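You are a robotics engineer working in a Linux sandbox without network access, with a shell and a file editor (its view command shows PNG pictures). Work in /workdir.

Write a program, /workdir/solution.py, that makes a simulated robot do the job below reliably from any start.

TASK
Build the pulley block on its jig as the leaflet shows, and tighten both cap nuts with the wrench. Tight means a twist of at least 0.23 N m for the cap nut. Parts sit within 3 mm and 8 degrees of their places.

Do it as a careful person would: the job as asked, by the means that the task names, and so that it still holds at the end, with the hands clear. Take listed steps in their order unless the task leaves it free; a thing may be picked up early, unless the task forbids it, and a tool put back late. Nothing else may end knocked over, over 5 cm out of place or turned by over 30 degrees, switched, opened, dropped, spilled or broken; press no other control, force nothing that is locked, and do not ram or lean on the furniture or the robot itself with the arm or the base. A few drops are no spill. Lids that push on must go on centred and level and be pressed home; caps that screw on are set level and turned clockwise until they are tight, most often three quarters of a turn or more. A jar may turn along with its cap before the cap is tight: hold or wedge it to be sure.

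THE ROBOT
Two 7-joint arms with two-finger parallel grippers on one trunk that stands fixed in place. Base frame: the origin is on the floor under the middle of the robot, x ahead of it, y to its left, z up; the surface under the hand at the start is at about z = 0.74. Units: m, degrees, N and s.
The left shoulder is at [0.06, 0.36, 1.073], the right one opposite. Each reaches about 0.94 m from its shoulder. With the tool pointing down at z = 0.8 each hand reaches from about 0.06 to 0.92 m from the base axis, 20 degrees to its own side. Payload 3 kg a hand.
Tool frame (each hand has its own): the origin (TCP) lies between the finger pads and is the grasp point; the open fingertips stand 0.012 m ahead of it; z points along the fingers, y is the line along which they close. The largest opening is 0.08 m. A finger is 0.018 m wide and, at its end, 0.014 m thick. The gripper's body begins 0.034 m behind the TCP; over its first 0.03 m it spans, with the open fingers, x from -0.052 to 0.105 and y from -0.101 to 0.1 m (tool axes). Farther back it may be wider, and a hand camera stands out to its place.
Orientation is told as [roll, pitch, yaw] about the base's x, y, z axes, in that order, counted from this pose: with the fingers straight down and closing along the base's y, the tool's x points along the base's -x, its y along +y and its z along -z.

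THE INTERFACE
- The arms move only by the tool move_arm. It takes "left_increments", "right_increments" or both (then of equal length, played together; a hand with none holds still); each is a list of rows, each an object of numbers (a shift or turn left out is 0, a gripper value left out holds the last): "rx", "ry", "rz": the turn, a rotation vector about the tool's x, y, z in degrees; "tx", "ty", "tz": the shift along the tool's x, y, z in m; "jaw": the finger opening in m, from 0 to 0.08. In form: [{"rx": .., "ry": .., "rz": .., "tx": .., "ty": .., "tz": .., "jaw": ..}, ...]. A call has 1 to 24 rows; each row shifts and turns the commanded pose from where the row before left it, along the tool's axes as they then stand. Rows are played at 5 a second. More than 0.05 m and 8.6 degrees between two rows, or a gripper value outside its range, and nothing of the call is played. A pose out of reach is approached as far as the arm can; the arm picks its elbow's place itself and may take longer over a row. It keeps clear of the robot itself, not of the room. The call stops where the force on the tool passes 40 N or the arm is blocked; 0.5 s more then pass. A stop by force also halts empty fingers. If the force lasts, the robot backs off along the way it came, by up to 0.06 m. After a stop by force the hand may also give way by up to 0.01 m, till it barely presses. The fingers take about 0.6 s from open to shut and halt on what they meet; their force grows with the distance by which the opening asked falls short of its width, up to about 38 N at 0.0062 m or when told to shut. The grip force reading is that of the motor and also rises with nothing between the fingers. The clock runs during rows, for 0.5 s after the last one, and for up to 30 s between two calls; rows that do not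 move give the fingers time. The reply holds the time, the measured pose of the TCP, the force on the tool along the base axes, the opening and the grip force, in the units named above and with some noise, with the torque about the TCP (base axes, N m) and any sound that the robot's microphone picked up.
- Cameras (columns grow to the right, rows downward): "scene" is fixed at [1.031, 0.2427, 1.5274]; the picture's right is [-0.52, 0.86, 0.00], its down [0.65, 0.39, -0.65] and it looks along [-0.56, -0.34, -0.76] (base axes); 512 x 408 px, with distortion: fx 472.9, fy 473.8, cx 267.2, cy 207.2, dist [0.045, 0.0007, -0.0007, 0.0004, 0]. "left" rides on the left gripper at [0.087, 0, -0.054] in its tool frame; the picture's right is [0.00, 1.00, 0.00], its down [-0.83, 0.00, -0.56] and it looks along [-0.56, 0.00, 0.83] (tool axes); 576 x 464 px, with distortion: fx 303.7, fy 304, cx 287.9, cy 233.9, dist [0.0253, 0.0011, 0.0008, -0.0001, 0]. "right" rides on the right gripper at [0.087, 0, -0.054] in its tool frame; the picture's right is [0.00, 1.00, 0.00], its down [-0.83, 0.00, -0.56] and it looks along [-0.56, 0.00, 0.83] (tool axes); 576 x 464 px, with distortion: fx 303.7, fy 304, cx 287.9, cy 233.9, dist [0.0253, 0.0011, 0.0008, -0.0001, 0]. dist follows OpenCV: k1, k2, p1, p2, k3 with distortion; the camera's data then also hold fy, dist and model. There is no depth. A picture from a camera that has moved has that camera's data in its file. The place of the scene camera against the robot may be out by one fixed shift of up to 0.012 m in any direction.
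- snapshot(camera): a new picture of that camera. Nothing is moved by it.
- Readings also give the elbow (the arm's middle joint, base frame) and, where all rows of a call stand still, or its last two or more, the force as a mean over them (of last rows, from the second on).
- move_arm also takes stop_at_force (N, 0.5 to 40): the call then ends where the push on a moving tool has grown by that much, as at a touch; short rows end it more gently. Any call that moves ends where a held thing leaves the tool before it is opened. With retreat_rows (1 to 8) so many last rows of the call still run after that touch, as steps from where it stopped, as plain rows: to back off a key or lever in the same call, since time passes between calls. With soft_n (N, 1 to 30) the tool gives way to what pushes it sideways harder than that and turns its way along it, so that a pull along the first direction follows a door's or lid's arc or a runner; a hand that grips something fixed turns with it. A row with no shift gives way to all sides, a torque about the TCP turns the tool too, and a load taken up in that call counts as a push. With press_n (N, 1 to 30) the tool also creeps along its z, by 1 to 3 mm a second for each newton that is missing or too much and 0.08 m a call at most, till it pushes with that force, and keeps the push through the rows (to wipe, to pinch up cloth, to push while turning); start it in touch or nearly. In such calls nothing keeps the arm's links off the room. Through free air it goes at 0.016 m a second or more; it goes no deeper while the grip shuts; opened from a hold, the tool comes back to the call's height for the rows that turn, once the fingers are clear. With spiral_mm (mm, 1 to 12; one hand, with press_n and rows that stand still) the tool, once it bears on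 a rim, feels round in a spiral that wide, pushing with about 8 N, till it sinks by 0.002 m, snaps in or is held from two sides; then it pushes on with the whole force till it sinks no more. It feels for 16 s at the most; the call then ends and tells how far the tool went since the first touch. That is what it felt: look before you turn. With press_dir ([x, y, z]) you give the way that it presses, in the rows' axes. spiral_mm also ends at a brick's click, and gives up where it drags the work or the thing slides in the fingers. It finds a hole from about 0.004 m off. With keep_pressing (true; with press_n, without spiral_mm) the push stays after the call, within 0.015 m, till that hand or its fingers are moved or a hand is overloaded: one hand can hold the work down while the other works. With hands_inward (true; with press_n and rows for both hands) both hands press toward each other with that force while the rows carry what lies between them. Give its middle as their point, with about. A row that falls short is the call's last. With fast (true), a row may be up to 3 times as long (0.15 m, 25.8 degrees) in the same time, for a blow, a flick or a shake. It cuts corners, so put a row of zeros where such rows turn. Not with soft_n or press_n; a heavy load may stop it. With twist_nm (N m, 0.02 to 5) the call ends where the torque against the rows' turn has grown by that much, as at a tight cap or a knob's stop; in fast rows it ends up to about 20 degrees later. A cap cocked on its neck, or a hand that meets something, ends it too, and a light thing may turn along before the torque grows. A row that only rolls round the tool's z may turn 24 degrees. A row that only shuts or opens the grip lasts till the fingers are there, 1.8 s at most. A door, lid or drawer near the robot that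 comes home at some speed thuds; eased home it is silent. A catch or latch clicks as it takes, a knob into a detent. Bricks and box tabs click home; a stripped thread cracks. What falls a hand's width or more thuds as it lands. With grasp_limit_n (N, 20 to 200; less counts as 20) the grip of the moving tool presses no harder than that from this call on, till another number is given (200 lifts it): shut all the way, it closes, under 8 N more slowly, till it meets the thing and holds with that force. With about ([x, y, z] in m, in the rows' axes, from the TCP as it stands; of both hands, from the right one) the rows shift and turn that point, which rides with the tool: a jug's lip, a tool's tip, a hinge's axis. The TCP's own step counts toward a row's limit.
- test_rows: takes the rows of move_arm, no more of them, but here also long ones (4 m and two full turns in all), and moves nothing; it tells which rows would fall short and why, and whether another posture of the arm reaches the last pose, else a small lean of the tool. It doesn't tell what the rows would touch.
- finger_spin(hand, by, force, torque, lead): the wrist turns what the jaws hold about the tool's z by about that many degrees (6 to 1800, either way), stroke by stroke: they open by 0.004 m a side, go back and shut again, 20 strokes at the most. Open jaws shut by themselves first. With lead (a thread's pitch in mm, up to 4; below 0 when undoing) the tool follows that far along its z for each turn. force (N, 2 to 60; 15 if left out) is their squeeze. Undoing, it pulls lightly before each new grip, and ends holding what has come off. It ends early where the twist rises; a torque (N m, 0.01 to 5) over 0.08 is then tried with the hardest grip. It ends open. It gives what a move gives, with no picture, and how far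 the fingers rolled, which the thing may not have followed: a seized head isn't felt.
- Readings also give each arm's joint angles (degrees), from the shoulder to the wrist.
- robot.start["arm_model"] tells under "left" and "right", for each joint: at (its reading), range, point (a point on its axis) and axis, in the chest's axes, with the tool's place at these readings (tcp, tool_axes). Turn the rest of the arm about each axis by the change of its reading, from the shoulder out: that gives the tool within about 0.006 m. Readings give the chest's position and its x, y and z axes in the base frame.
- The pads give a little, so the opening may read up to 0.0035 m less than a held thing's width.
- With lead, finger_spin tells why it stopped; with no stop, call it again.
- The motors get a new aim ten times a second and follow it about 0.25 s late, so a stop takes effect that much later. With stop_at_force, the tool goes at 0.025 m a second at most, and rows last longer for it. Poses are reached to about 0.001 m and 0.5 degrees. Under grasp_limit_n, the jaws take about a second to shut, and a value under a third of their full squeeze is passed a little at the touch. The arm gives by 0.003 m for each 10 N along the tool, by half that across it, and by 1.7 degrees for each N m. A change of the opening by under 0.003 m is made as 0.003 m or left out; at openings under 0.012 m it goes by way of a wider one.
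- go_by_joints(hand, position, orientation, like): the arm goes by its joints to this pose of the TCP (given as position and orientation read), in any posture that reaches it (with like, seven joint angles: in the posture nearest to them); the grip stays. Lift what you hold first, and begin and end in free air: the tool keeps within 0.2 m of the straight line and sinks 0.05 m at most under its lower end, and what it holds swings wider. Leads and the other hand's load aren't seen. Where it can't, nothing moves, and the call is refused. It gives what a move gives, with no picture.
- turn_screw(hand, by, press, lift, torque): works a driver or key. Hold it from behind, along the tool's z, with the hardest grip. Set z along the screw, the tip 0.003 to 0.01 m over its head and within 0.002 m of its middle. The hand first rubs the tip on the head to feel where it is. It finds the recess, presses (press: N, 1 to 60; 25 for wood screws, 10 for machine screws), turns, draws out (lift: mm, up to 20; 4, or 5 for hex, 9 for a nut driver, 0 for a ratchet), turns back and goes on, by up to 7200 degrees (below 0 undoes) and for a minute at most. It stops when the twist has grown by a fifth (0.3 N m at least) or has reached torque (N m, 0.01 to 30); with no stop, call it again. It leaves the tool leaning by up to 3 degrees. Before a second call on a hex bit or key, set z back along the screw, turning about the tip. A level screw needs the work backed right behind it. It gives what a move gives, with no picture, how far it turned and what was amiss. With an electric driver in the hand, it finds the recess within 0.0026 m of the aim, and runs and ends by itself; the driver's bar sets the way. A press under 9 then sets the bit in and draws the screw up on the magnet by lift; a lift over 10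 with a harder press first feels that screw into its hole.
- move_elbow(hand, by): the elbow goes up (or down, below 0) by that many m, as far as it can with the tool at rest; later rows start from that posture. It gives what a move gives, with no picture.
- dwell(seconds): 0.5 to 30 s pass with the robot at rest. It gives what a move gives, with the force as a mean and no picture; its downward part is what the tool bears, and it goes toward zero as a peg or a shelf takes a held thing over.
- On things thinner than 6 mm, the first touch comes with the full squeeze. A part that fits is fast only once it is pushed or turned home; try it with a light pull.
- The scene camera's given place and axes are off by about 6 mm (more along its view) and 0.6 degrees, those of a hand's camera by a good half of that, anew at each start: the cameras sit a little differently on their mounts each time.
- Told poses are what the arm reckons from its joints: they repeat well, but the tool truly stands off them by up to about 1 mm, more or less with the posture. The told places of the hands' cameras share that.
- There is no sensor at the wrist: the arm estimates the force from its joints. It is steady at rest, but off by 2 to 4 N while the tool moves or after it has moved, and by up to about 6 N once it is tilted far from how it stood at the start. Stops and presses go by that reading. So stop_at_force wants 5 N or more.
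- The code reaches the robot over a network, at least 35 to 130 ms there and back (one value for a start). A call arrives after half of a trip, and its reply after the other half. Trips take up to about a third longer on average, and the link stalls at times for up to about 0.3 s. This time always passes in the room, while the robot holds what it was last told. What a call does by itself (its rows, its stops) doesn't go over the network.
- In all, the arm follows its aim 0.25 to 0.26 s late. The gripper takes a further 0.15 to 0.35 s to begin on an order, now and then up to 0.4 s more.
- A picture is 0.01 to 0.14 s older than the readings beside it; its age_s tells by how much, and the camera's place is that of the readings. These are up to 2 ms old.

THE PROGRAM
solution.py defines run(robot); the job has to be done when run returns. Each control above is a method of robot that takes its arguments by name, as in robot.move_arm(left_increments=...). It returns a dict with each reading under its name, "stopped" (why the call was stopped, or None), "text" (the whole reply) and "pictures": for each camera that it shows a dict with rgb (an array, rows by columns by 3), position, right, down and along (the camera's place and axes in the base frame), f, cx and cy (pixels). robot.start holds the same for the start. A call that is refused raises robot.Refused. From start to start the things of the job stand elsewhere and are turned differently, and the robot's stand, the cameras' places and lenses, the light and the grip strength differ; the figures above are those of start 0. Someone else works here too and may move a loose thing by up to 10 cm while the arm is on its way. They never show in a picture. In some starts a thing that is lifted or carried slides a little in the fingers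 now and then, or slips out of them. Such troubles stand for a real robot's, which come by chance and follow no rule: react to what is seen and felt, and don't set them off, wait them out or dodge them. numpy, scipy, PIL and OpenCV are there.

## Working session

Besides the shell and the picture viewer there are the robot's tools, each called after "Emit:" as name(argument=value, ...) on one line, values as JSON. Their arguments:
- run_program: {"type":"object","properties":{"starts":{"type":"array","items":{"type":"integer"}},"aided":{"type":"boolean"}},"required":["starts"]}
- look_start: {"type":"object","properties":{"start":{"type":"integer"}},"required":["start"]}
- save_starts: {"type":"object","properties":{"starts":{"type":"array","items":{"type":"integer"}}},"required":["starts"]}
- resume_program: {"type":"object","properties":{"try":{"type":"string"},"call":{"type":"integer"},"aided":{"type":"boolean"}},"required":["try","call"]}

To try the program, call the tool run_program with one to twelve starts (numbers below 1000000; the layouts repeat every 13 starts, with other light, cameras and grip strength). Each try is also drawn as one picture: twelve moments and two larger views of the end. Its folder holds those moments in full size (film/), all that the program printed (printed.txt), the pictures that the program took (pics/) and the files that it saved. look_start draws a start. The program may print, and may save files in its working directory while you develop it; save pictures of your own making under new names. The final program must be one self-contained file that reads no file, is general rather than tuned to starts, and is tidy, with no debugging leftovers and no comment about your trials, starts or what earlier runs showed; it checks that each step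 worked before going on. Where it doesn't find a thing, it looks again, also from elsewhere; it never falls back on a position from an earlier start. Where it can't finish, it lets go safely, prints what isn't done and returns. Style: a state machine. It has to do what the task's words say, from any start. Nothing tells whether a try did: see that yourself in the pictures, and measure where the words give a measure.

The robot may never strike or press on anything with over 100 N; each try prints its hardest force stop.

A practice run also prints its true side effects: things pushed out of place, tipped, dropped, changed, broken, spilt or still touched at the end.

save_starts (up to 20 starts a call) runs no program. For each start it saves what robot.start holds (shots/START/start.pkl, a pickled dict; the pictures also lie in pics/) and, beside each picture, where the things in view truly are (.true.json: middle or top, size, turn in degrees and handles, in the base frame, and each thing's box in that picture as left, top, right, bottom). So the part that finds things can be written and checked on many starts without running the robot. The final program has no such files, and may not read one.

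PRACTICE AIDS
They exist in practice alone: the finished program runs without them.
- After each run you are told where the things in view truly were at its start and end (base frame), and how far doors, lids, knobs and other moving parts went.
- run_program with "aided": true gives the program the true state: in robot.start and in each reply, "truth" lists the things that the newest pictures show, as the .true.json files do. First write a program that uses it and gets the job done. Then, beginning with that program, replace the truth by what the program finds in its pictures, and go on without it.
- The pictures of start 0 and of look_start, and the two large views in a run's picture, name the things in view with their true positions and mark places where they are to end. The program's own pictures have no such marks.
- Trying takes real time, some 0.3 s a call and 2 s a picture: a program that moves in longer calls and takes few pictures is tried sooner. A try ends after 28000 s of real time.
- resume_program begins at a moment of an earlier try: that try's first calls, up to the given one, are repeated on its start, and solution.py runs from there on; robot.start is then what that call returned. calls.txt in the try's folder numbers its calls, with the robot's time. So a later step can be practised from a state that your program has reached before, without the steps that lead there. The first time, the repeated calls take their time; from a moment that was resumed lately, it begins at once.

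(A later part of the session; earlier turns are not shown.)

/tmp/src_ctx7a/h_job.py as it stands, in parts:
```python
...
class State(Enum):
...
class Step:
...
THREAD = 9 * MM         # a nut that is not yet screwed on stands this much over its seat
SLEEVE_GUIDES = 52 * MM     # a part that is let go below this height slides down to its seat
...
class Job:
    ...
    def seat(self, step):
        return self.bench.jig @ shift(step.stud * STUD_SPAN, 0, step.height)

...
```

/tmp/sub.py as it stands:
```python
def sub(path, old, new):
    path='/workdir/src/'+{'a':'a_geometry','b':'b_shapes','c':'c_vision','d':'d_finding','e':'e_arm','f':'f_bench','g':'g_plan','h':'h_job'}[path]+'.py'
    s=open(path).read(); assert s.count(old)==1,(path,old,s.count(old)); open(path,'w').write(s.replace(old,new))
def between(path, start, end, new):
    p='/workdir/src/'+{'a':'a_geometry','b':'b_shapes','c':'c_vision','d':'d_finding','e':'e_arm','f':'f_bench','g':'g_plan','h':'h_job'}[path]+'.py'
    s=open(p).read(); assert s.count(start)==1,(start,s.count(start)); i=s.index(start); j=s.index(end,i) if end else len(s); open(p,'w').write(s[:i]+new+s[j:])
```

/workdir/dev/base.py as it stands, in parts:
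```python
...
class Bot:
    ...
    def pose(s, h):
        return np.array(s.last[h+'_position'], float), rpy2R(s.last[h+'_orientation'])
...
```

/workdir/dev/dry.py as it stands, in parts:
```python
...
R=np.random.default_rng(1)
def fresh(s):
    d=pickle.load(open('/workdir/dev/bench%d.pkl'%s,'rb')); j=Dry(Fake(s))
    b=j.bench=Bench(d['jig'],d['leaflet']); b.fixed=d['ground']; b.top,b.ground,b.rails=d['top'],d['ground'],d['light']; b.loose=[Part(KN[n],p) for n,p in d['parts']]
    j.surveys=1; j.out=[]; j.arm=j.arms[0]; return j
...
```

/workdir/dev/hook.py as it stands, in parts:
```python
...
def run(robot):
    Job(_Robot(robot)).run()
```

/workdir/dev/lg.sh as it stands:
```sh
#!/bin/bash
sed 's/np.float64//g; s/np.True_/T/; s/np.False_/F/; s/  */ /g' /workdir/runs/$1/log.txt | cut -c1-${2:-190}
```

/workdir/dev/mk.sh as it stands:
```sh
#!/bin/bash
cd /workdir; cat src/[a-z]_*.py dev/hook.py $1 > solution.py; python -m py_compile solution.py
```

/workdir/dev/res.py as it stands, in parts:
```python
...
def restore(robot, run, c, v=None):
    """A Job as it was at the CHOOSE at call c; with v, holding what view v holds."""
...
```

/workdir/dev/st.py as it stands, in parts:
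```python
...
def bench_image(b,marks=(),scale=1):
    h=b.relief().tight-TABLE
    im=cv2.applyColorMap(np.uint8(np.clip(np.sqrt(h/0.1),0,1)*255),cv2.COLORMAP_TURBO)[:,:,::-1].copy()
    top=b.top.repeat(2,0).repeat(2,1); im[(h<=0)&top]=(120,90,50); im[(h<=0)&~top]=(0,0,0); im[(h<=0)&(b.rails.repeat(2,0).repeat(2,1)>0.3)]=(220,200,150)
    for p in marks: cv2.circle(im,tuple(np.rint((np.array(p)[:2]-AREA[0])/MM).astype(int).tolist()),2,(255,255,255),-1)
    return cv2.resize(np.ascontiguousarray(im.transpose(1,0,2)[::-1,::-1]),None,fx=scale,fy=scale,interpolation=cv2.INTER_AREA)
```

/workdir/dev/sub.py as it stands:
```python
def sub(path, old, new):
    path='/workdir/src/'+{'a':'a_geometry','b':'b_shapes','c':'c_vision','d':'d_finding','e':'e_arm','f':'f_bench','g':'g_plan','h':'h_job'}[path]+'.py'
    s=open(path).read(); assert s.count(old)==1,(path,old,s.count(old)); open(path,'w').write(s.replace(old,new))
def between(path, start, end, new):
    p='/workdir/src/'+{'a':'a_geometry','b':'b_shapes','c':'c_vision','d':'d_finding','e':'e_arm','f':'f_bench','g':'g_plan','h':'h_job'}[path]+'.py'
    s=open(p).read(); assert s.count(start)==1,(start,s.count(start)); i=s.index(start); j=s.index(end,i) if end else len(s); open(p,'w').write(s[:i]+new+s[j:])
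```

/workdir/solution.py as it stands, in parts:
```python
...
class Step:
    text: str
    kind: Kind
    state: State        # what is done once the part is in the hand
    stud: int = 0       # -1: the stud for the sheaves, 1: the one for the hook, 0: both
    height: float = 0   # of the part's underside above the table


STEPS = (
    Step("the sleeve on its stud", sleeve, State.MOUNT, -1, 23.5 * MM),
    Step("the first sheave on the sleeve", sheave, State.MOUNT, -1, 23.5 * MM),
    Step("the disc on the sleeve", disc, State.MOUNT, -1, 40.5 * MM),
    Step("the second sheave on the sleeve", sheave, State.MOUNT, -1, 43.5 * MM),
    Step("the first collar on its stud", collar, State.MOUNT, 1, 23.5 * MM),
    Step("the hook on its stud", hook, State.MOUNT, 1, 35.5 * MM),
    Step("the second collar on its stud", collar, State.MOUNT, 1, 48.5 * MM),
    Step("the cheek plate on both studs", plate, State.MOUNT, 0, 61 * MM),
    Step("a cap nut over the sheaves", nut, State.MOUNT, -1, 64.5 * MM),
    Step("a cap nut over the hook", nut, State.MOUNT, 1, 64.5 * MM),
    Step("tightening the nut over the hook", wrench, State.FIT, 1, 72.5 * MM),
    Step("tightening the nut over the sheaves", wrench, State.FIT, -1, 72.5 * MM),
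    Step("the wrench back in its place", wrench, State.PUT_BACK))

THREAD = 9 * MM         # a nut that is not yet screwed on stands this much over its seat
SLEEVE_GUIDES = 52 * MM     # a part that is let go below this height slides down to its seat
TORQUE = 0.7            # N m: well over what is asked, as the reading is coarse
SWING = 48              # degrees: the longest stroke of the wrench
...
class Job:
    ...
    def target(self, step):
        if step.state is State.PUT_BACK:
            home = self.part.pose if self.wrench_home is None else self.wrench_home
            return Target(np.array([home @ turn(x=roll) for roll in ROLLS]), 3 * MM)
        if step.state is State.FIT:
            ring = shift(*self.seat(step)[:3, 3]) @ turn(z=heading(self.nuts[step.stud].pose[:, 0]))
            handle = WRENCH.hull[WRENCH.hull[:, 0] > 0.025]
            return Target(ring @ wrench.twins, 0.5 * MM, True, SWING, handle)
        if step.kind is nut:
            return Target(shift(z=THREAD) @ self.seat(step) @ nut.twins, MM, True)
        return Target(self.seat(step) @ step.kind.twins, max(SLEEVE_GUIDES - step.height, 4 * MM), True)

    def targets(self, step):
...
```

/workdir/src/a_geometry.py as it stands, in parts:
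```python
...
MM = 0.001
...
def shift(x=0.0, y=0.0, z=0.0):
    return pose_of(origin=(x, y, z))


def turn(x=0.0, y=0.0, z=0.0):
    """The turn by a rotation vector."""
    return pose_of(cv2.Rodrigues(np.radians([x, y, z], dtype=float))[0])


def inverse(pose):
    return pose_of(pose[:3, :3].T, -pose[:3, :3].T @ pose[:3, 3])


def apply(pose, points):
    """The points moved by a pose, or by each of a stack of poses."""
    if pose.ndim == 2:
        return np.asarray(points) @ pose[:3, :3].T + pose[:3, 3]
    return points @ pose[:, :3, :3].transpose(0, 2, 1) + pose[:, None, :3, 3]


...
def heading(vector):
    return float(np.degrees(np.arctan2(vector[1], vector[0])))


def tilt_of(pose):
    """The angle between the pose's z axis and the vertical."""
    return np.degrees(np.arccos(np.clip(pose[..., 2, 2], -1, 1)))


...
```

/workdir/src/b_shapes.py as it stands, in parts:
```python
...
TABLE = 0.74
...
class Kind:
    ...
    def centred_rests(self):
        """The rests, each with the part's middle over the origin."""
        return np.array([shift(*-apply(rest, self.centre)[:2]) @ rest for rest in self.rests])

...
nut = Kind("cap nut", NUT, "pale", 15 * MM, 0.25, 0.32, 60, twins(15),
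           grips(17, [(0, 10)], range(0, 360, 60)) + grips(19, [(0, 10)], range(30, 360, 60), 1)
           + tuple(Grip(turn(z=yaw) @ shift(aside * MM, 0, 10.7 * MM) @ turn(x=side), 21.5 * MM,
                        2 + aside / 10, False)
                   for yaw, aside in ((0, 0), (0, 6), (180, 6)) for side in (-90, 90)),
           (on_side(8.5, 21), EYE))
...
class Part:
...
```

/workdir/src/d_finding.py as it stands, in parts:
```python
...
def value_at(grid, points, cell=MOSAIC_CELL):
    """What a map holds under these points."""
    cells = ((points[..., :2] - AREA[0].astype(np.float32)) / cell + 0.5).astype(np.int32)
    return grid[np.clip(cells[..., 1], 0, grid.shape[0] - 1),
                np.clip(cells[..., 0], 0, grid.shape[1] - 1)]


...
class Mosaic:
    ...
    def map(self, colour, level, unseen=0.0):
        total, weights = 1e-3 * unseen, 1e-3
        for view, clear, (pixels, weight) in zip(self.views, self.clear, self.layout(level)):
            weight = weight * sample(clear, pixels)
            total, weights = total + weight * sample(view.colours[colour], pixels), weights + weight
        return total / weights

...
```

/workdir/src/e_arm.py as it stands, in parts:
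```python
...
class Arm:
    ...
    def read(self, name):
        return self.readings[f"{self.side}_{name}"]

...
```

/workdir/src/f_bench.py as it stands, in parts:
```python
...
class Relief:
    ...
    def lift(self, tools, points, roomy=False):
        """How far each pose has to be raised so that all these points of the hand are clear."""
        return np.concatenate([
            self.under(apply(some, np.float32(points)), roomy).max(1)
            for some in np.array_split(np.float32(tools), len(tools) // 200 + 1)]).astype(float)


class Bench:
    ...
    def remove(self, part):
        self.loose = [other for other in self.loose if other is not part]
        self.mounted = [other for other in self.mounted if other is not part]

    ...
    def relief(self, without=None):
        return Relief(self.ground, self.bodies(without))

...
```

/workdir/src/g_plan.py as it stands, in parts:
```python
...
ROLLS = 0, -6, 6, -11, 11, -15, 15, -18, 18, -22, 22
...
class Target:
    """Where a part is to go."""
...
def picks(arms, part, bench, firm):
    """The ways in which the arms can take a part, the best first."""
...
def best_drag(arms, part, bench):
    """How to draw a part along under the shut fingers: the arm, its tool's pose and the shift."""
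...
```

```bash
cd /workdir && cat > /tmp/e.py <<'E'
exec(open('/workdir/dev/sub.py').read())
between('h','    height: float = 0   # of the part','THREAD = 9','''    height: float = 0   # of the part's underside above the table
    leeway: float = 0   # how far above that it may be let go, to slide down the stud or the sleeve


STEPS = (
    Step("the sleeve on its stud", sleeve, State.MOUNT, -1, 23.5 * MM, 28 * MM),
    Step("the first sheave on the sleeve", sheave, State.MOUNT, -1, 23.5 * MM, 28 * MM),
    Step("the disc on the sleeve", disc, State.MOUNT, -1, 40.5 * MM, 11.5 * MM),
    Step("the second sheave on the sleeve", sheave, State.MOUNT, -1, 43.5 * MM, 8.5 * MM),
    Step("the first collar on its stud", collar, State.MOUNT, 1, 23.5 * MM, 35 * MM),
    Step("the hook on its stud", hook, State.MOUNT, 1, 35.5 * MM, 16.5 * MM),
    Step("the second collar on its stud", collar, State.MOUNT, 1, 48.5 * MM, 15 * MM),
    Step("the cheek plate on both studs", plate, State.MOUNT, 0, 61 * MM, 4 * MM),
    Step("a cap nut over the sheaves", nut, State.MOUNT, -1, 64.5 * MM, MM),
    Step("a cap nut over the hook", nut, State.MOUNT, 1, 64.5 * MM, MM),
    Step("tightening the nut over the hook", wrench, State.FIT, 1, 72.5 * MM, 0.5 * MM),
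    Step("tightening the nut over the sheaves", wrench, State.FIT, -1, 72.5 * MM, 0.5 * MM),
    Step("the wrench back in its place", wrench, State.PUT_BACK, leeway=3 * MM))

''')
sub('h','''SLEEVE_GUIDES = 52 * MM     # a part that is let go below this height slides down to its seat
''','')
sub('h','for roll in ROLLS]), 3 * MM)','for roll in ROLLS]), step.leeway)')
sub('h','wrench.twins, 0.5 * MM, True','wrench.twins, step.leeway, True')
sub('h','''        if step.kind is nut:
            return Target(shift(z=THREAD) @ self.seat(step) @ nut.twins, MM, True)
        return Target(self.seat(step) @ step.kind.twins, max(SLEEVE_GUIDES - step.height, 4 * MM), True)
''','''        seat = shift(z=THREAD * (step.kind is nut)) @ self.seat(step)
        return Target(seat @ step.kind.twins, step.leeway, True)
''')
E
python /tmp/e.py; cat src/d_finding.py | sed -n '/^def find_fallen/,/^def find_in_hand/p'; sed -n 1,20p dev/sv.py
```

```text
def find_fallen(views, kind, place, scatter, known, relief):
    """A part that lies anyhow on top of the relief, about so far from a place. Or None."""
    count = 60000
    moves, yaws = np.zeros((2, count, 6))
    moves[:, :2] = CHANCE.normal(place[:2], scatter, (count, 2))
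    moves[:, 3:5] = CHANCE.normal(0, CHANCE.choice([0, 10, 30], (count, 1)), (count, 2))
    yaws[:, 5] = CHANCE.uniform(0, 360, count)
    poses = steps_as_poses(moves) @ steps_as_poses(yaws) @ CHANCE.choice(kind.centred_rests, count)
    poses[:, 2, 3] += relief.lift(poses, CHANCE.choice(kind.shape.hull, 60))
    likeness, middle = Likeness(views, kind, known, relief), shift(*kind.centre)
    for blur, kept, variants, stray in ROUNDS:
        scores = np.concatenate([likeness.rate(some, blur)
                                 for some in np.array_split(poses, len(poses) // 5000 + 1)])
        best = np.arange(0, len(poses), len(poses) // count) + scores.reshape(count, -1).argmax(1)
        poses, count = poses[best[np.argsort(-scores[best])[:kept]]].repeat(variants, 0), kept
        sizes = np.outer(np.arange(len(poses)) % variants / variants * stray * MM,
                         np.repeat([1, np.degrees(1 / kind.reach)], 3))
        poses = poses @ middle @ steps_as_poses(CHANCE.normal(0, sizes)) @ inverse(middle)
    pose, share = locate(views, kind.shape, poses[0], [0] * 6, [2 * MM] * 3 + [5] * 3, screens=known)
    return Part(kind, pose, fallen=True) if share > 0.44 and scores.max() > 0.18 else None
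exec(open('/workdir/dev/lib.py').read())
KN={k.name:k for k in KINDS}
def lv(run,n):
    f=glob.glob('/workdir/runs/%s*/v%03d.pkl'%(run,n))[0]; v=load_v(f); v.d=pickle.load(open(f,'rb')); return v
def runs_views(run):
    d=glob.glob('/workdir/runs/%s'%run)[0]; out=[]
    for f in sorted(glob.glob(d+'/v*.pkl')):
        try: w=pickle.load(open(f,'rb'))
        except Exception: continue
        out.append((int(f[-7:-4]),w['tag'],w['part'] and w['part'][0],w['hold'] is not None))
    return out
if __name__=='__main__' and sys.argv[0].endswith('sv.py'):
    run=sys.argv[1]; ims=[]
    for n in sys.argv[2:]:
        v=lv(run,int(n)); im=v.rgb.astype(np.uint8)[::-1,::-1].copy(); cv2.putText(im,n+' '+v.tag,(5,20),0,0.6,(0,255,0),2); ims.append(im)
    sheet(ims,W=576*min(3,len(ims)))
```

```bash
cd /workdir && cat > dev/dry2.py <<'E'
exec(open('/workdir/dev/dry.py').read())
class Dry2(Dry):
    def drag(s):
        plan=best_drag(s.arms,s.part,s.bench); s.balks=0
        if plan is None: s.out.append('NODRAG'); return State.FINISH
        s.out.append('DRAG'); s.part.pose=shift(*plan[2])@s.part.pose; s.inspected=False; return State.PLAN
    def step_done(s): s.out.append('DONE'); return State.FINISH
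    def finish(s): pass
seed=int(sys.argv[1]); R=np.random.default_rng(seed)
for it in range(int(sys.argv[2])):
    n=int(R.integers(13)); k=int(R.choice([0,0,4,6,6,8,9,9,5,1,2,3,7])); j=fresh(n); j.__class__=Dry2
    b=j.bench
    for st in STEPS[:k+1]:
        b.loose.remove(next(p for p in b.loose if p.kind is st.kind))
    b.mounted=[Part(st.kind,j.seat(st)) for st in STEPS[:k]]; j.steps=list(STEPS[k:]); kind=STEPS[k].kind
    rel=b.relief()
    while 1:
        rest=kind.centred_rests[-1] if kind in (sleeve,collar) and R.random()<.8 else kind.centred_rests[R.integers(len(kind.rests))]
        xy=b.jig[:2,3]+R.normal(0,.09,2); pose=shift(*xy,TABLE)@turn(z=R.uniform(0,360))@rest
        if rel.lift(pose[None],kind.shape.hull)[0]<1.2*MM and value_at(b.top,pose[:3,3]): break
    b.loose.append(Part(kind,pose)); j.tries[State.CHOOSE]=9; j.state=State.CHOOSE
    b.loose=[p for p in b.loose[:-1] if p.kind is not kind]+b.loose[-1:]
    t=time.time(); j.run()
    print('ok ' if j.out[-1:]==['DONE'] else 'BAD',n,k,kind.name,'at',np.round(apply(inverse(b.jig),pose[:3,3])[:2]*1e3),'t%.0f'%tilt_of(pose),' '.join(j.out),'%.0fs'%(time.time()-t),flush=True)
E
bash dev/mk.sh; (OMP_NUM_THREADS=1 timeout 560 python dev/dry2.py 1 60 > /tmp/d1.txt 2>&1 &  OMP_NUM_THREADS=1 timeout 560 python dev/dry2.py 2 60 > /tmp/d2.txt 2>&1; wait); cut -c1-220 /tmp/d1.txt /tmp/d2.txt
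```

```text
ok  6 9 cap nut at [   3. -198.] t90  nut l30 c5.9 | DONE 0s
ok  12 6 collar at [-79.  97.] t0 llar l8 c1.0 | DONE 0s
ok  2 1 sheave at [147. 108.] t0 eave l8 c2.1 | DONE 1s
ok  8 9 cap nut at [195.  20.] t90  nut r45 c6.8 | DONE 0s
ok  1 6 collar at [-4. 59.] t90 llar r8 c2.8 LAY(624,-44,y-135,t90) llar r45 c4.8 | DONE 11s
ok  7 0 sleeve at [-149.    4.] t90 eeve l30 c6.9 | DONE 0s
ok  10 0 sleeve at [186. -17.] t90 eeve l30 c8.0 | DONE 1s
ok  5 5 hook at [  90. -201.] t0 hook l0 c1.3 | DONE 0s
ok  10 9 cap nut at [ 26. -68.] t0  nut l22 c3.3 | DONE 0s
ok  6 6 collar at [132. -66.] t90 llar l8 c1.9 LAY(554,177,y120,t90) llar l45 c4.8 | DONE 12s
ok  12 9 cap nut at [-81.  82.] t0  nut l8 c2.1 | DONE 0s
ok  5 3 sheave at [-44.  82.] t0 eave r0 c1.8 | DONE 0s
ok  11 6 collar at [-158.   66.] t90 llar l30 c6.1 | DONE 1s
ok  10 7 cheek plate at [  27. -129.] t0 late l0 c0.6 | DONE 0s
ok  4 0 sleeve at [136.  34.] t90 eeve r30 c7.7 | DONE 0s
ok  11 6 collar at [ 50. -72.] t0 llar r8 c2.4 | DONE 1s
ok  6 4 collar at [-94.  62.] t90 llar l0 c4.7 LAY(565,182,y-59,t90) llar l38 c5.8 | DONE 17s
ok  8 0 sleeve at [-108.  -35.] t90 eeve l15 c2.5 LAY(644,22,y-165,t90) eeve r30 c5.3 | DONE 21s
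ok  8 9 cap nut at [-82.  75.] t90  nut r19 c6.1 LAY(600,10,y0,t90)  nut l30 c6.3 | DONE 6s
ok  5 5 hook at [-91. -95.] t180 hook l0 c2.4 | DONE 0s
ok  3 8 cap nut at [-165.   -5.] t0  nut l0 c0.6 | DONE 0s
ok  3 5 hook at [ -85. -151.] t0 hook l0 c1.1 | DONE 0s
ok  11 6 collar at [-193. -128.] t90 llar l38 c5.2 | DONE 1s
ok  2 9 cap nut at [-31. -73.] t90  nut l22 c5.0 LAY(447,12,y-135,t90)  nut r45 c6.2 | DONE 6s
ok  12 3 sheave at [   8. -102.] t0 eave l0 c0.1 | DONE 0s
ok  2 2 disc at [ 66. -80.] t0 disc l0 c0.5 | DONE 0s
ok  2 3 sheave at [163. 112.] t0 eave l8 c0.8 | DONE 0s
ok  1 6 collar at [278.  26.] t90 llar r45 c7.3 | DONE 0s
ok  6 3 sheave at [  46. -196.] t0 eave l0 c0.2 | DONE 0s
ok  11 9 cap nut at [ 66. -66.] t90  nut r8 c5.7 LAY(589,-100,y90,t90)  nut r45 c5.5 | DONE 6s
ok  6 9 cap nut at [ 36. -83.] t90  nut r45 c8.3 | DONE 0s
ok  9 7 cheek plate at [ 208. -182.] t0 late l0 c2.4 | DONE 0s
ok  1 4 collar at [-89.  75.] t90 llar r0 c4.4 LAY(635,42,y59,t90) llar r30 c4.9 | DONE 13s
ok  10 5 hook at [ -30. -114.] t0 hook l0 c1.0 | DONE 0s
ok  10 0 sleeve at [79. 80.] t90 eeve l8 c4.1 LAY(647,147,y135,t90) eeve l30 c5.3 | DONE 16s
ok  5 3 sheave at [-155.  115.] t0 eave r0 c2.8 | DONE 0s
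ok  7 3 sheave at [ 112. -116.] t0 eave l0 c0.1 | DONE 0s
ok  11 1 sheave at [-136.    3.] t0 eave l15 c3.1 | DONE 3s
ok  12 2 disc at [  19. -158.] t0 disc l0 c0.1 | DONE 0s
ok  11 0 sleeve at [113.  73.] t90 eeve r8 c5.2 LAY(595,28,y-59,t90) eeve r30 c4.5 | DONE 14s
ok  11 6 collar at [-159.  -36.] t90 llar l30 c6.7 | DONE 1s
ok  10 9 cap nut at [-34. -65.] t0  nut l15 c3.9 | DONE 0s
ok  7 7 cheek plate at [  91. -197.] t0 late l0 c0.0 | DONE 0s
ok  5 0 sleeve at [ -9. -56.] t90 eeve r45 c7.2 | DONE 1s
ok  2 9 cap nut at [  95. -227.] t0  nut l0 c0.2 | DONE 0s
ok  12 9 cap nut at [ -62. -117.] t90  nut l30 c5.6 | DONE 0s
ok  2 0 sleeve at [79. 62.] t90 eeve l30 c8.5 | DONE 0s
ok  2 9 cap nut at [-112. -172.] t90  nut l0 c1.0 LAY(552,92,y135,t90)  nut l45 c5.5 | DONE 6s
ok  2 1 sheave at [  20. -136.] t0 eave l0 c1.4 | DONE 5s
ok  1 5 hook at [-43. -97.] t180 hook l0 c2.4 | DONE 0s
ok  1 9 cap nut at [ 97. -64.] t90  nut l0 c5.5 LAY(419,-110,y180,t90)  nut r45 c6.2 | DONE 6s
ok  1 0 sleeve at [147. -80.] t90 eeve l8 c2.5 LAY(647,47,y135,t90) eeve l45 c4.5 | DONE 13s
ok  6 9 cap nut at [ -36. -216.] t0  nut l0 c0.2 | DONE 0s
ok  8 9 cap nut at [-65.  66.] t90  nut r13 c8.4 LAY(630,54,y120,t90)  nut l45 c6.2 | DONE 6s
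ok  3 3 sheave at [-112.  -65.] t0 eave l0 c0.1 | DONE 0s
ok  0 5 hook at [  73. -122.] t0 hook l0 c1.3 | DONE 0s
ok  6 0 sleeve at [  10. -148.] t90 eeve l30 c4.6 | DONE 1s
ok  7 1 sheave at [  90. -112.] t0 eave l0 c1.6 | DONE 3s
ok  8 8 cap nut at [-114. -207.] t90  nut r45 c6.5 | DONE 0s
ok  5 6 collar at [-5. 91.] t0 llar r8 c2.6 | DONE 0s
ok  10 6 collar at [ 28. -64.] t90 llar l30 c6.9 | DONE 0s
BAD 4 8 cap nut at [-24.  67.] t90 NODRAG 4s
ok  2 4 collar at [-97. -65.] t0 llar l0 c1.9 | DONE 2s
ok  1 1 sheave at [128. -14.] t0 eave l0 c1.5 | DONE 2s
ok  1 0 sleeve at [-152.   -7.] t90 eeve r0 c0.9 LAY(604,51,y120,t90) eeve l45 c5.2 | DONE 12s
ok  1 2 disc at [61. 74.] t0 disc r0 c2.0 | DONE 0s
ok  6 0 sleeve at [ 103. -142.] t90 eeve l45 c5.7 | DONE 1s
ok  5 2 disc at [-119.   73.] t0 disc r0 c1.1 | DONE 0s
ok  12 9 cap nut at [-59.  92.] t90  nut l15 c3.1 LAY(560,149,y180,t90)  nut l30 c5.5 | DONE 6s
ok  0 0 sleeve at [  95. -103.] t90 eeve l0 c4.0 LAY(635,2,y165,t90) eeve l38 c4.6 | DONE 11s
ok  11 6 collar at [ -45. -163.] t90 llar r45 c5.9 | DONE 2s
ok  1 0 sleeve at [-105.  116.] t90 eeve r15 c3.9 LAY(655,77,y14,t90) eeve r30 c4.6 | DONE 14s
ok  12 7 cheek plate at [-137.  -73.] t0 late l0 c1.3 LAY(779,119,y-149,t0) late l0 c0.2 | DONE 1s
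ok  3 2 disc at [-138. -121.] t0 disc l0 c0.0 | DONE 0s
ok  7 0 sleeve at [ -31. -214.] t90 eeve l30 c5.2 | DONE 1s
ok  4 4 collar at [-18. -95.] t90 llar r30 c7.7 | DONE 0s
ok  1 8 cap nut at [-114.   34.] t0  nut r8 c1.6 | DONE 0s
ok  11 4 collar at [ -85. -123.] t90 llar r45 c6.6 | DONE 1s
ok  2 6 collar at [ 75. -46.] t90 llar l30 c7.2 | DONE 1s
ok  11 4 collar at [180. -70.] t90 llar r45 c5.8 | DONE 1s
ok  12 2 disc at [130. -21.] t0 disc l0 c0.5 | DONE 0s
BAD 10 0 sleeve at [-262.   44.] t90 NODRAG 4s
ok  4 2 disc at [136. -86.] t0 disc r0 c0.8 | DONE 0s
ok  11 3 sheave at [-125.  -48.] t0 eave r0 c0.7 | DONE 1s
ok  3 8 cap nut at [-173.  -69.] t90  nut l30 c6.2 | DONE 0s
ok  4 5 hook at [-168. -137.] t180 hook r0 c1.8 | DONE 1s
ok  12 7 cheek plate at [ -28. -170.] t0 late l0 c0.0 | DONE 0s
ok  11 7 cheek plate at [-145.  -75.] t0 late r0 c0.8 | DONE 0s
BAD 10 6 collar at [-155.   45.] t90 NODRAG 4s
ok  8 0 sleeve at [15. 55.] t90 eeve r15 c7.3 LAY(562,15,y105,t90) eeve r30 c4.6 | DONE 19s
ok  11 8 cap nut at [  -7. -126.] t90  nut l38 c5.6 | DONE 0s
ok  11 5 hook at [  34. -189.] t0 hook r0 c2.2 | DONE 1s
ok  3 0 sleeve at [181. -16.] t90 eeve l30 c5.4 | DONE 1s
ok  1 9 cap nut at [  -8. -111.] t90  nut l30 c5.6 | DONE 0s
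ok  7 4 collar at [ -87. -122.] t90 llar l30 c6.4 | DONE 1s
BAD 8 9 cap nut at [102.  85.] t0 NODRAG 4s
ok  1 1 sheave at [-118.  130.] t0 eave r0 c6.1 | DONE 1s
ok  10 0 sleeve at [-15. -88.] t90 eeve l0 c1.4 LAY(627,127,y135,t90) eeve l30 c5.3 | DONE 17s
ok  0 8 cap nut at [146.  97.] t90  nut r30 c7.7 LAY(569,39,y90,t90)  nut r30 c5.5 | DONE 6s
ok  5 9 cap nut at [153. -89.] t90  nut l45 c5.8 | DONE 0s
ok  8 7 cheek plate at [ -27. -149.] t0 late l0 c0.0 | DONE 0s
ok  7 8 cap nut at [-102. -131.] t0  nut l0 c0.0 | DONE 0s
ok  5 6 collar at [ -41. -205.] t90 llar l38 c5.5 | DONE 1s
ok  9 5 hook at [  64. -113.] t0 hook l8 c2.2 | DONE 1s
ok  12 6 collar at [ -8. -90.] t0 llar l0 c0.4 | DONE 1s
ok  4 3 sheave at [-169.    1.] t0 eave l15 c1.7 | DONE 2s
ok  6 1 sheave at [-70. -81.] t0 eave l0 c1.8 | DONE 1s
ok  4 0 sleeve at [ 96. -42.] t90 eeve r0 c6.8 LAY(615,42,y165,t90) eeve r30 c4.9 | DONE 12s
ok  6 0 sleeve at [105. -18.] t0 eeve l0 c0.0 | DONE 1s
ok  3 6 collar at [62. 70.] t90 llar l0 c3.5 LAY(624,164,y-45,t90) llar l45 c4.9 | DONE 9s
ok  7 7 cheek plate at [ 203. -141.] t0 late l0 c2.7 | DONE 0s
ok  5 6 collar at [-52.  75.] t90 llar r0 c5.4 LAY(559,34,y180,t90) llar r45 c5.0 | DONE 10s
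ok  10 0 sleeve at [128.  20.] t90 eeve l0 c0.4 LAY(644,177,y-14,t90) eeve l30 c5.3 | DONE 17s
ok  3 8 cap nut at [  55. -174.] t0  nut l0 c0.5 | DONE 0s
ok  12 9 cap nut at [-154.    0.] t0  nut l0 c0.1 | DONE 0s
ok  1 7 cheek plate at [ 70. -93.] t0 DRAG late l0 c0.1 | DONE 4s
ok  3 6 collar at [184. -49.] t90 llar l45 c7.2 | DONE 0s
ok  2 7 cheek plate at [ -75. -147.] t0 late l0 c0.0 | DONE 0s
ok  4 0 sleeve at [-190. -121.] t90 eeve l45 c4.6 | DONE 1s
ok  7 9 cap nut at [-118.  -11.] t0  nut r8 c4.5 | DONE 0s
```

```bash
cd /workdir && cat > /tmp/t2.py <<'E'
exec(open('/workdir/dev/dry.py').read())
ims=[]
for n,k,xy in ((4,8,(-24,67)),(10,0,(-262,44)),(10,6,(-155,45)),(8,9,(102,85))):
    j=fresh(n); b=j.bench
    for st in STEPS[:k+1]: b.loose.remove(next(p for p in b.loose if p.kind is st.kind))
    b.mounted=[Part(st.kind,j.seat(st)) for st in STEPS[:k]]
    ims.append(bench_image(b,[apply(b.jig,[xy[0]*MM,xy[1]*MM,0])],0.6))
im=np.vstack([np.hstack(ims[:2]),np.hstack(ims[2:])]); cv2.imwrite('/tmp/b.png',im[:,:,::-1]); print(im.shape)
E
python /tmp/t2.py
```

```text
(1380, 1560, 3)
```

View /tmp/b.png

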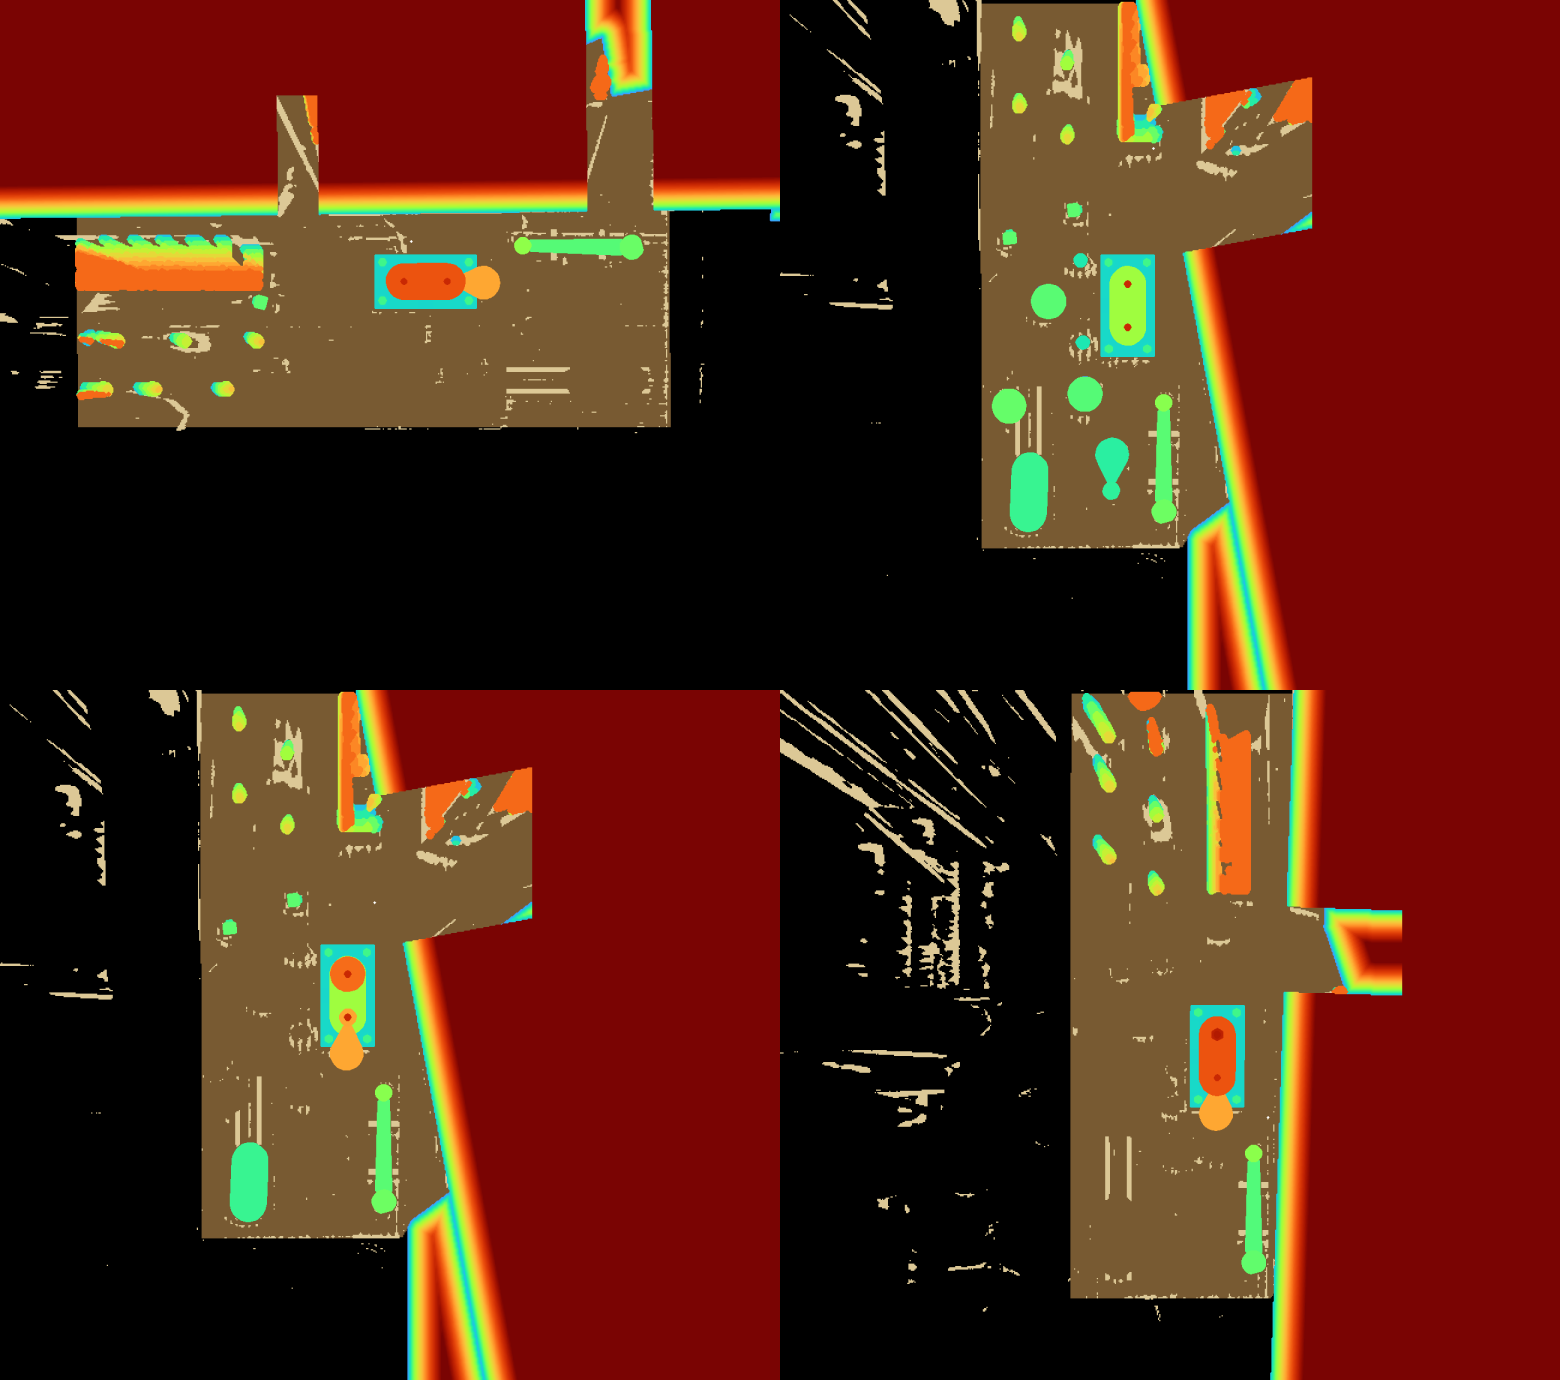

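```bash
cd /workdir && cat > /tmp/t3.py <<'E'
exec(open('/workdir/dev/dry.py').read())
ims=[]
for n in map(int,sys.argv[1:]):
    k=8; j=fresh(n); b=j.bench
    for st in STEPS[:k+1]: b.loose.remove(next(p for p in b.loose if p.kind is st.kind))
    b.mounted=[Part(st.kind,j.seat(st)) for st in STEPS[:k]]
    print('layout',n,'jig',np.round(b.jig[:2,3]*1e3),round(heading(b.jig[:,0])))
    rel=b.relief()
    for y in (100,80,60,30,0,-60,-100):
        row=''
        for x in range(-210,211,30):
            pose=b.jig@shift(x*MM,y*MM)@turn(z=R.uniform(0,360))@nut.centred_rests[0]
            if rel.lift(pose[None],nut.shape.hull)[0]>1.2*MM: row+='#'; continue
            p=Part(nut,pose); b.loose.append(p)
            row+='.' if picks(j.arms,p,b,False) else 'd' if best_drag(j.arms,p,b) else 'X'
            b.loose.pop()
        print(row,y,flush=True)
E
(OMP_NUM_THREADS=1 timeout 560 python /tmp/t3.py 4 8 > /tmp/d1.txt 2>&1 &  OMP_NUM_THREADS=1 timeout 560 python /tmp/t3.py 10 0 > /tmp/d2.txt 2>&1; wait); cat /tmp/d1.txt /tmp/d2.txt
```

```text
layout 4 jig [ 780. -110.] -90
...XXX#XXXX.... 100
.....XXXXXX.### 80
....XXXXXX..### 60
....#######.... 30
....########... 0
............... -60
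............... -100
layout 8 jig [ 639. -129.] 180
....########### 100
.....dXXXXX.### 80
............### 60
....########... 30
....########... 0
.......##...... -60
............... -100
layout 10 jig [740.  20.] -180
XXXX####X...... 100
XXXXXXX.X...### 80
XXXXXX......### 60
XXXX#######.... 30
XXXX########... 0
XX............. -60
X.............. -100
layout 0 jig [ 640. -130.] -180
.....XXXXX##### 100
........dd..### 80
............### 60
....########... 30
....########... 0
............... -60
............... -100
```

```bash
cd /workdir && cat > dev/x1.py <<'E'
def run(robot):
    j = restore(robot, '039_start55', 379)
    j.steps = j.steps[:1]; j.missing = lambda: []
    j.state=State.CHOOSE; j.run()
E
bash dev/mk.sh "dev/res.py dev/x1.py"
```

```text
(no output)
```

Emit:
resume_program(try="039_start55", call=379)

```text
start 55: the program ran to its end; ended at 955 s after 36 calls; force stops 0; side effects: none; picture: runs/040_start55/film.png
truly, at the start (base frame, m): long axle sleeve middle [0.722, 0.214, 0.758], turned 71.0 degrees; nylon sheave middle [0.592, 0.15, 0.748], turned -110.0 degrees; short collar middle [0.586, -0.047, 0.746], turned -149.0 degrees; nylon sheave middle [0.831, 0.2, 0.748], turned 38.0 degrees; short collar middle [0.566, 0.224, 0.746], turned -124.0 degrees; divider disc middle [0.416, 0.146, 0.748], turned 180.0 degrees; cheek plate middle [0.263, 0.148, 0.749], turned -179.0 degrees; lifting hook middle [0.429, 0.053, 0.747], turned 0.0 degrees; cap nut middle [0.753, 0.027, 0.748], turned 13.0 degrees; cap nut middle [0.848, -0.003, 0.748], turned 90.0 degrees; leaflet middle [0.429, -0.204, 0.873], turned -174.0 degrees; wrench middle [0.335, -0.04, 0.755], turned -180.0 degrees; ignition lead boot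 middle [0.515, -0.413, 0.747], turned 180.0 degrees
truly, at the end (base frame, m): long axle sleeve middle [0.626, 0.02, 0.782], turned -65.0 degrees; nylon sheave middle [0.627, 0.02, 0.772], turned 116.0 degrees; short collar middle [0.554, 0.02, 0.77], turned 15.0 degrees; nylon sheave middle [0.626, 0.02, 0.792], turned -141.0 degrees; short collar middle [0.554, 0.02, 0.796], turned -86.0 degrees; divider disc middle [0.627, 0.02, 0.782], turned 90.0 degrees; cheek plate middle [0.263, 0.148, 0.749], turned -179.0 degrees; lifting hook middle [0.516, 0.022, 0.78], turned -179.0 degrees; cap nut middle [0.753, 0.027, 0.748], turned 13.0 degrees; cap nut middle [0.499, 0.16, 0.749], turned -45.0 degrees
The pulley block is built and both nuts are tight.
```

```bash
cd /workdir && bash dev/lg.sh 040_start55; bash dev/mk.sh
```

```text
INSPECT collar call 0 t0 v0
 seen v2 [('(514.9 220.8 10.9 y122.5 t89.9)', '')]
 plan ('left', '(522.8 225.8 16.3 y-147.5 t135.0)', (5.9), T) 
PICK collar call 6 t890 v3
 refine v3 [ 0.29 -0.04 -0. ] [-0.06 0.91 0. ] sh 0.42 
 feel short 0.85 (523.2 226.4 16.7 y-147.6 t134.9) [-2.4 0.2 1.5]
 hand v4 [ 0.04 -0.15 -0.16] mid [ 0.03 -0.21 0.24] sh 0.44 w 21.1 
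MOUNT collar call 18 t911 v5
 hand v5 [ 0.02 -0.48 -0.12] mid [-0.01 -0.09 -0.11] sh 0.57 w 21.1 
 ! 25 move_arm ['stop_at_force'] stopped in row 11 (left hand): touch
 feel short 4.84 (555.7 25.7 72.4 y74.4 t136.0) [-2.2 0.7 2. ]
 ! 26 move_arm ['press_n'] the left tool went since the first touch: [-0.0002, 0.0005, 0.0001] | stopped in row 3 (left hand): it sank and bears again, or is held from two sides
 feel short -1.26 (555.3 26.5 66.3 y72.8 t135.8) [-2.8 0.7 0.3]
 hand v6 [ 0.02 -0.2 -0.08] mid [ 0. 0.01 -0.04] sh 0.52 w 21.1 
CHECK collar call 30 t939 v7
 stud v8 [-0.47 -0.05 1.24 -0.46 -1.51 0. ] sh 0.54 
FINISH collar call 34 t948 v9
```

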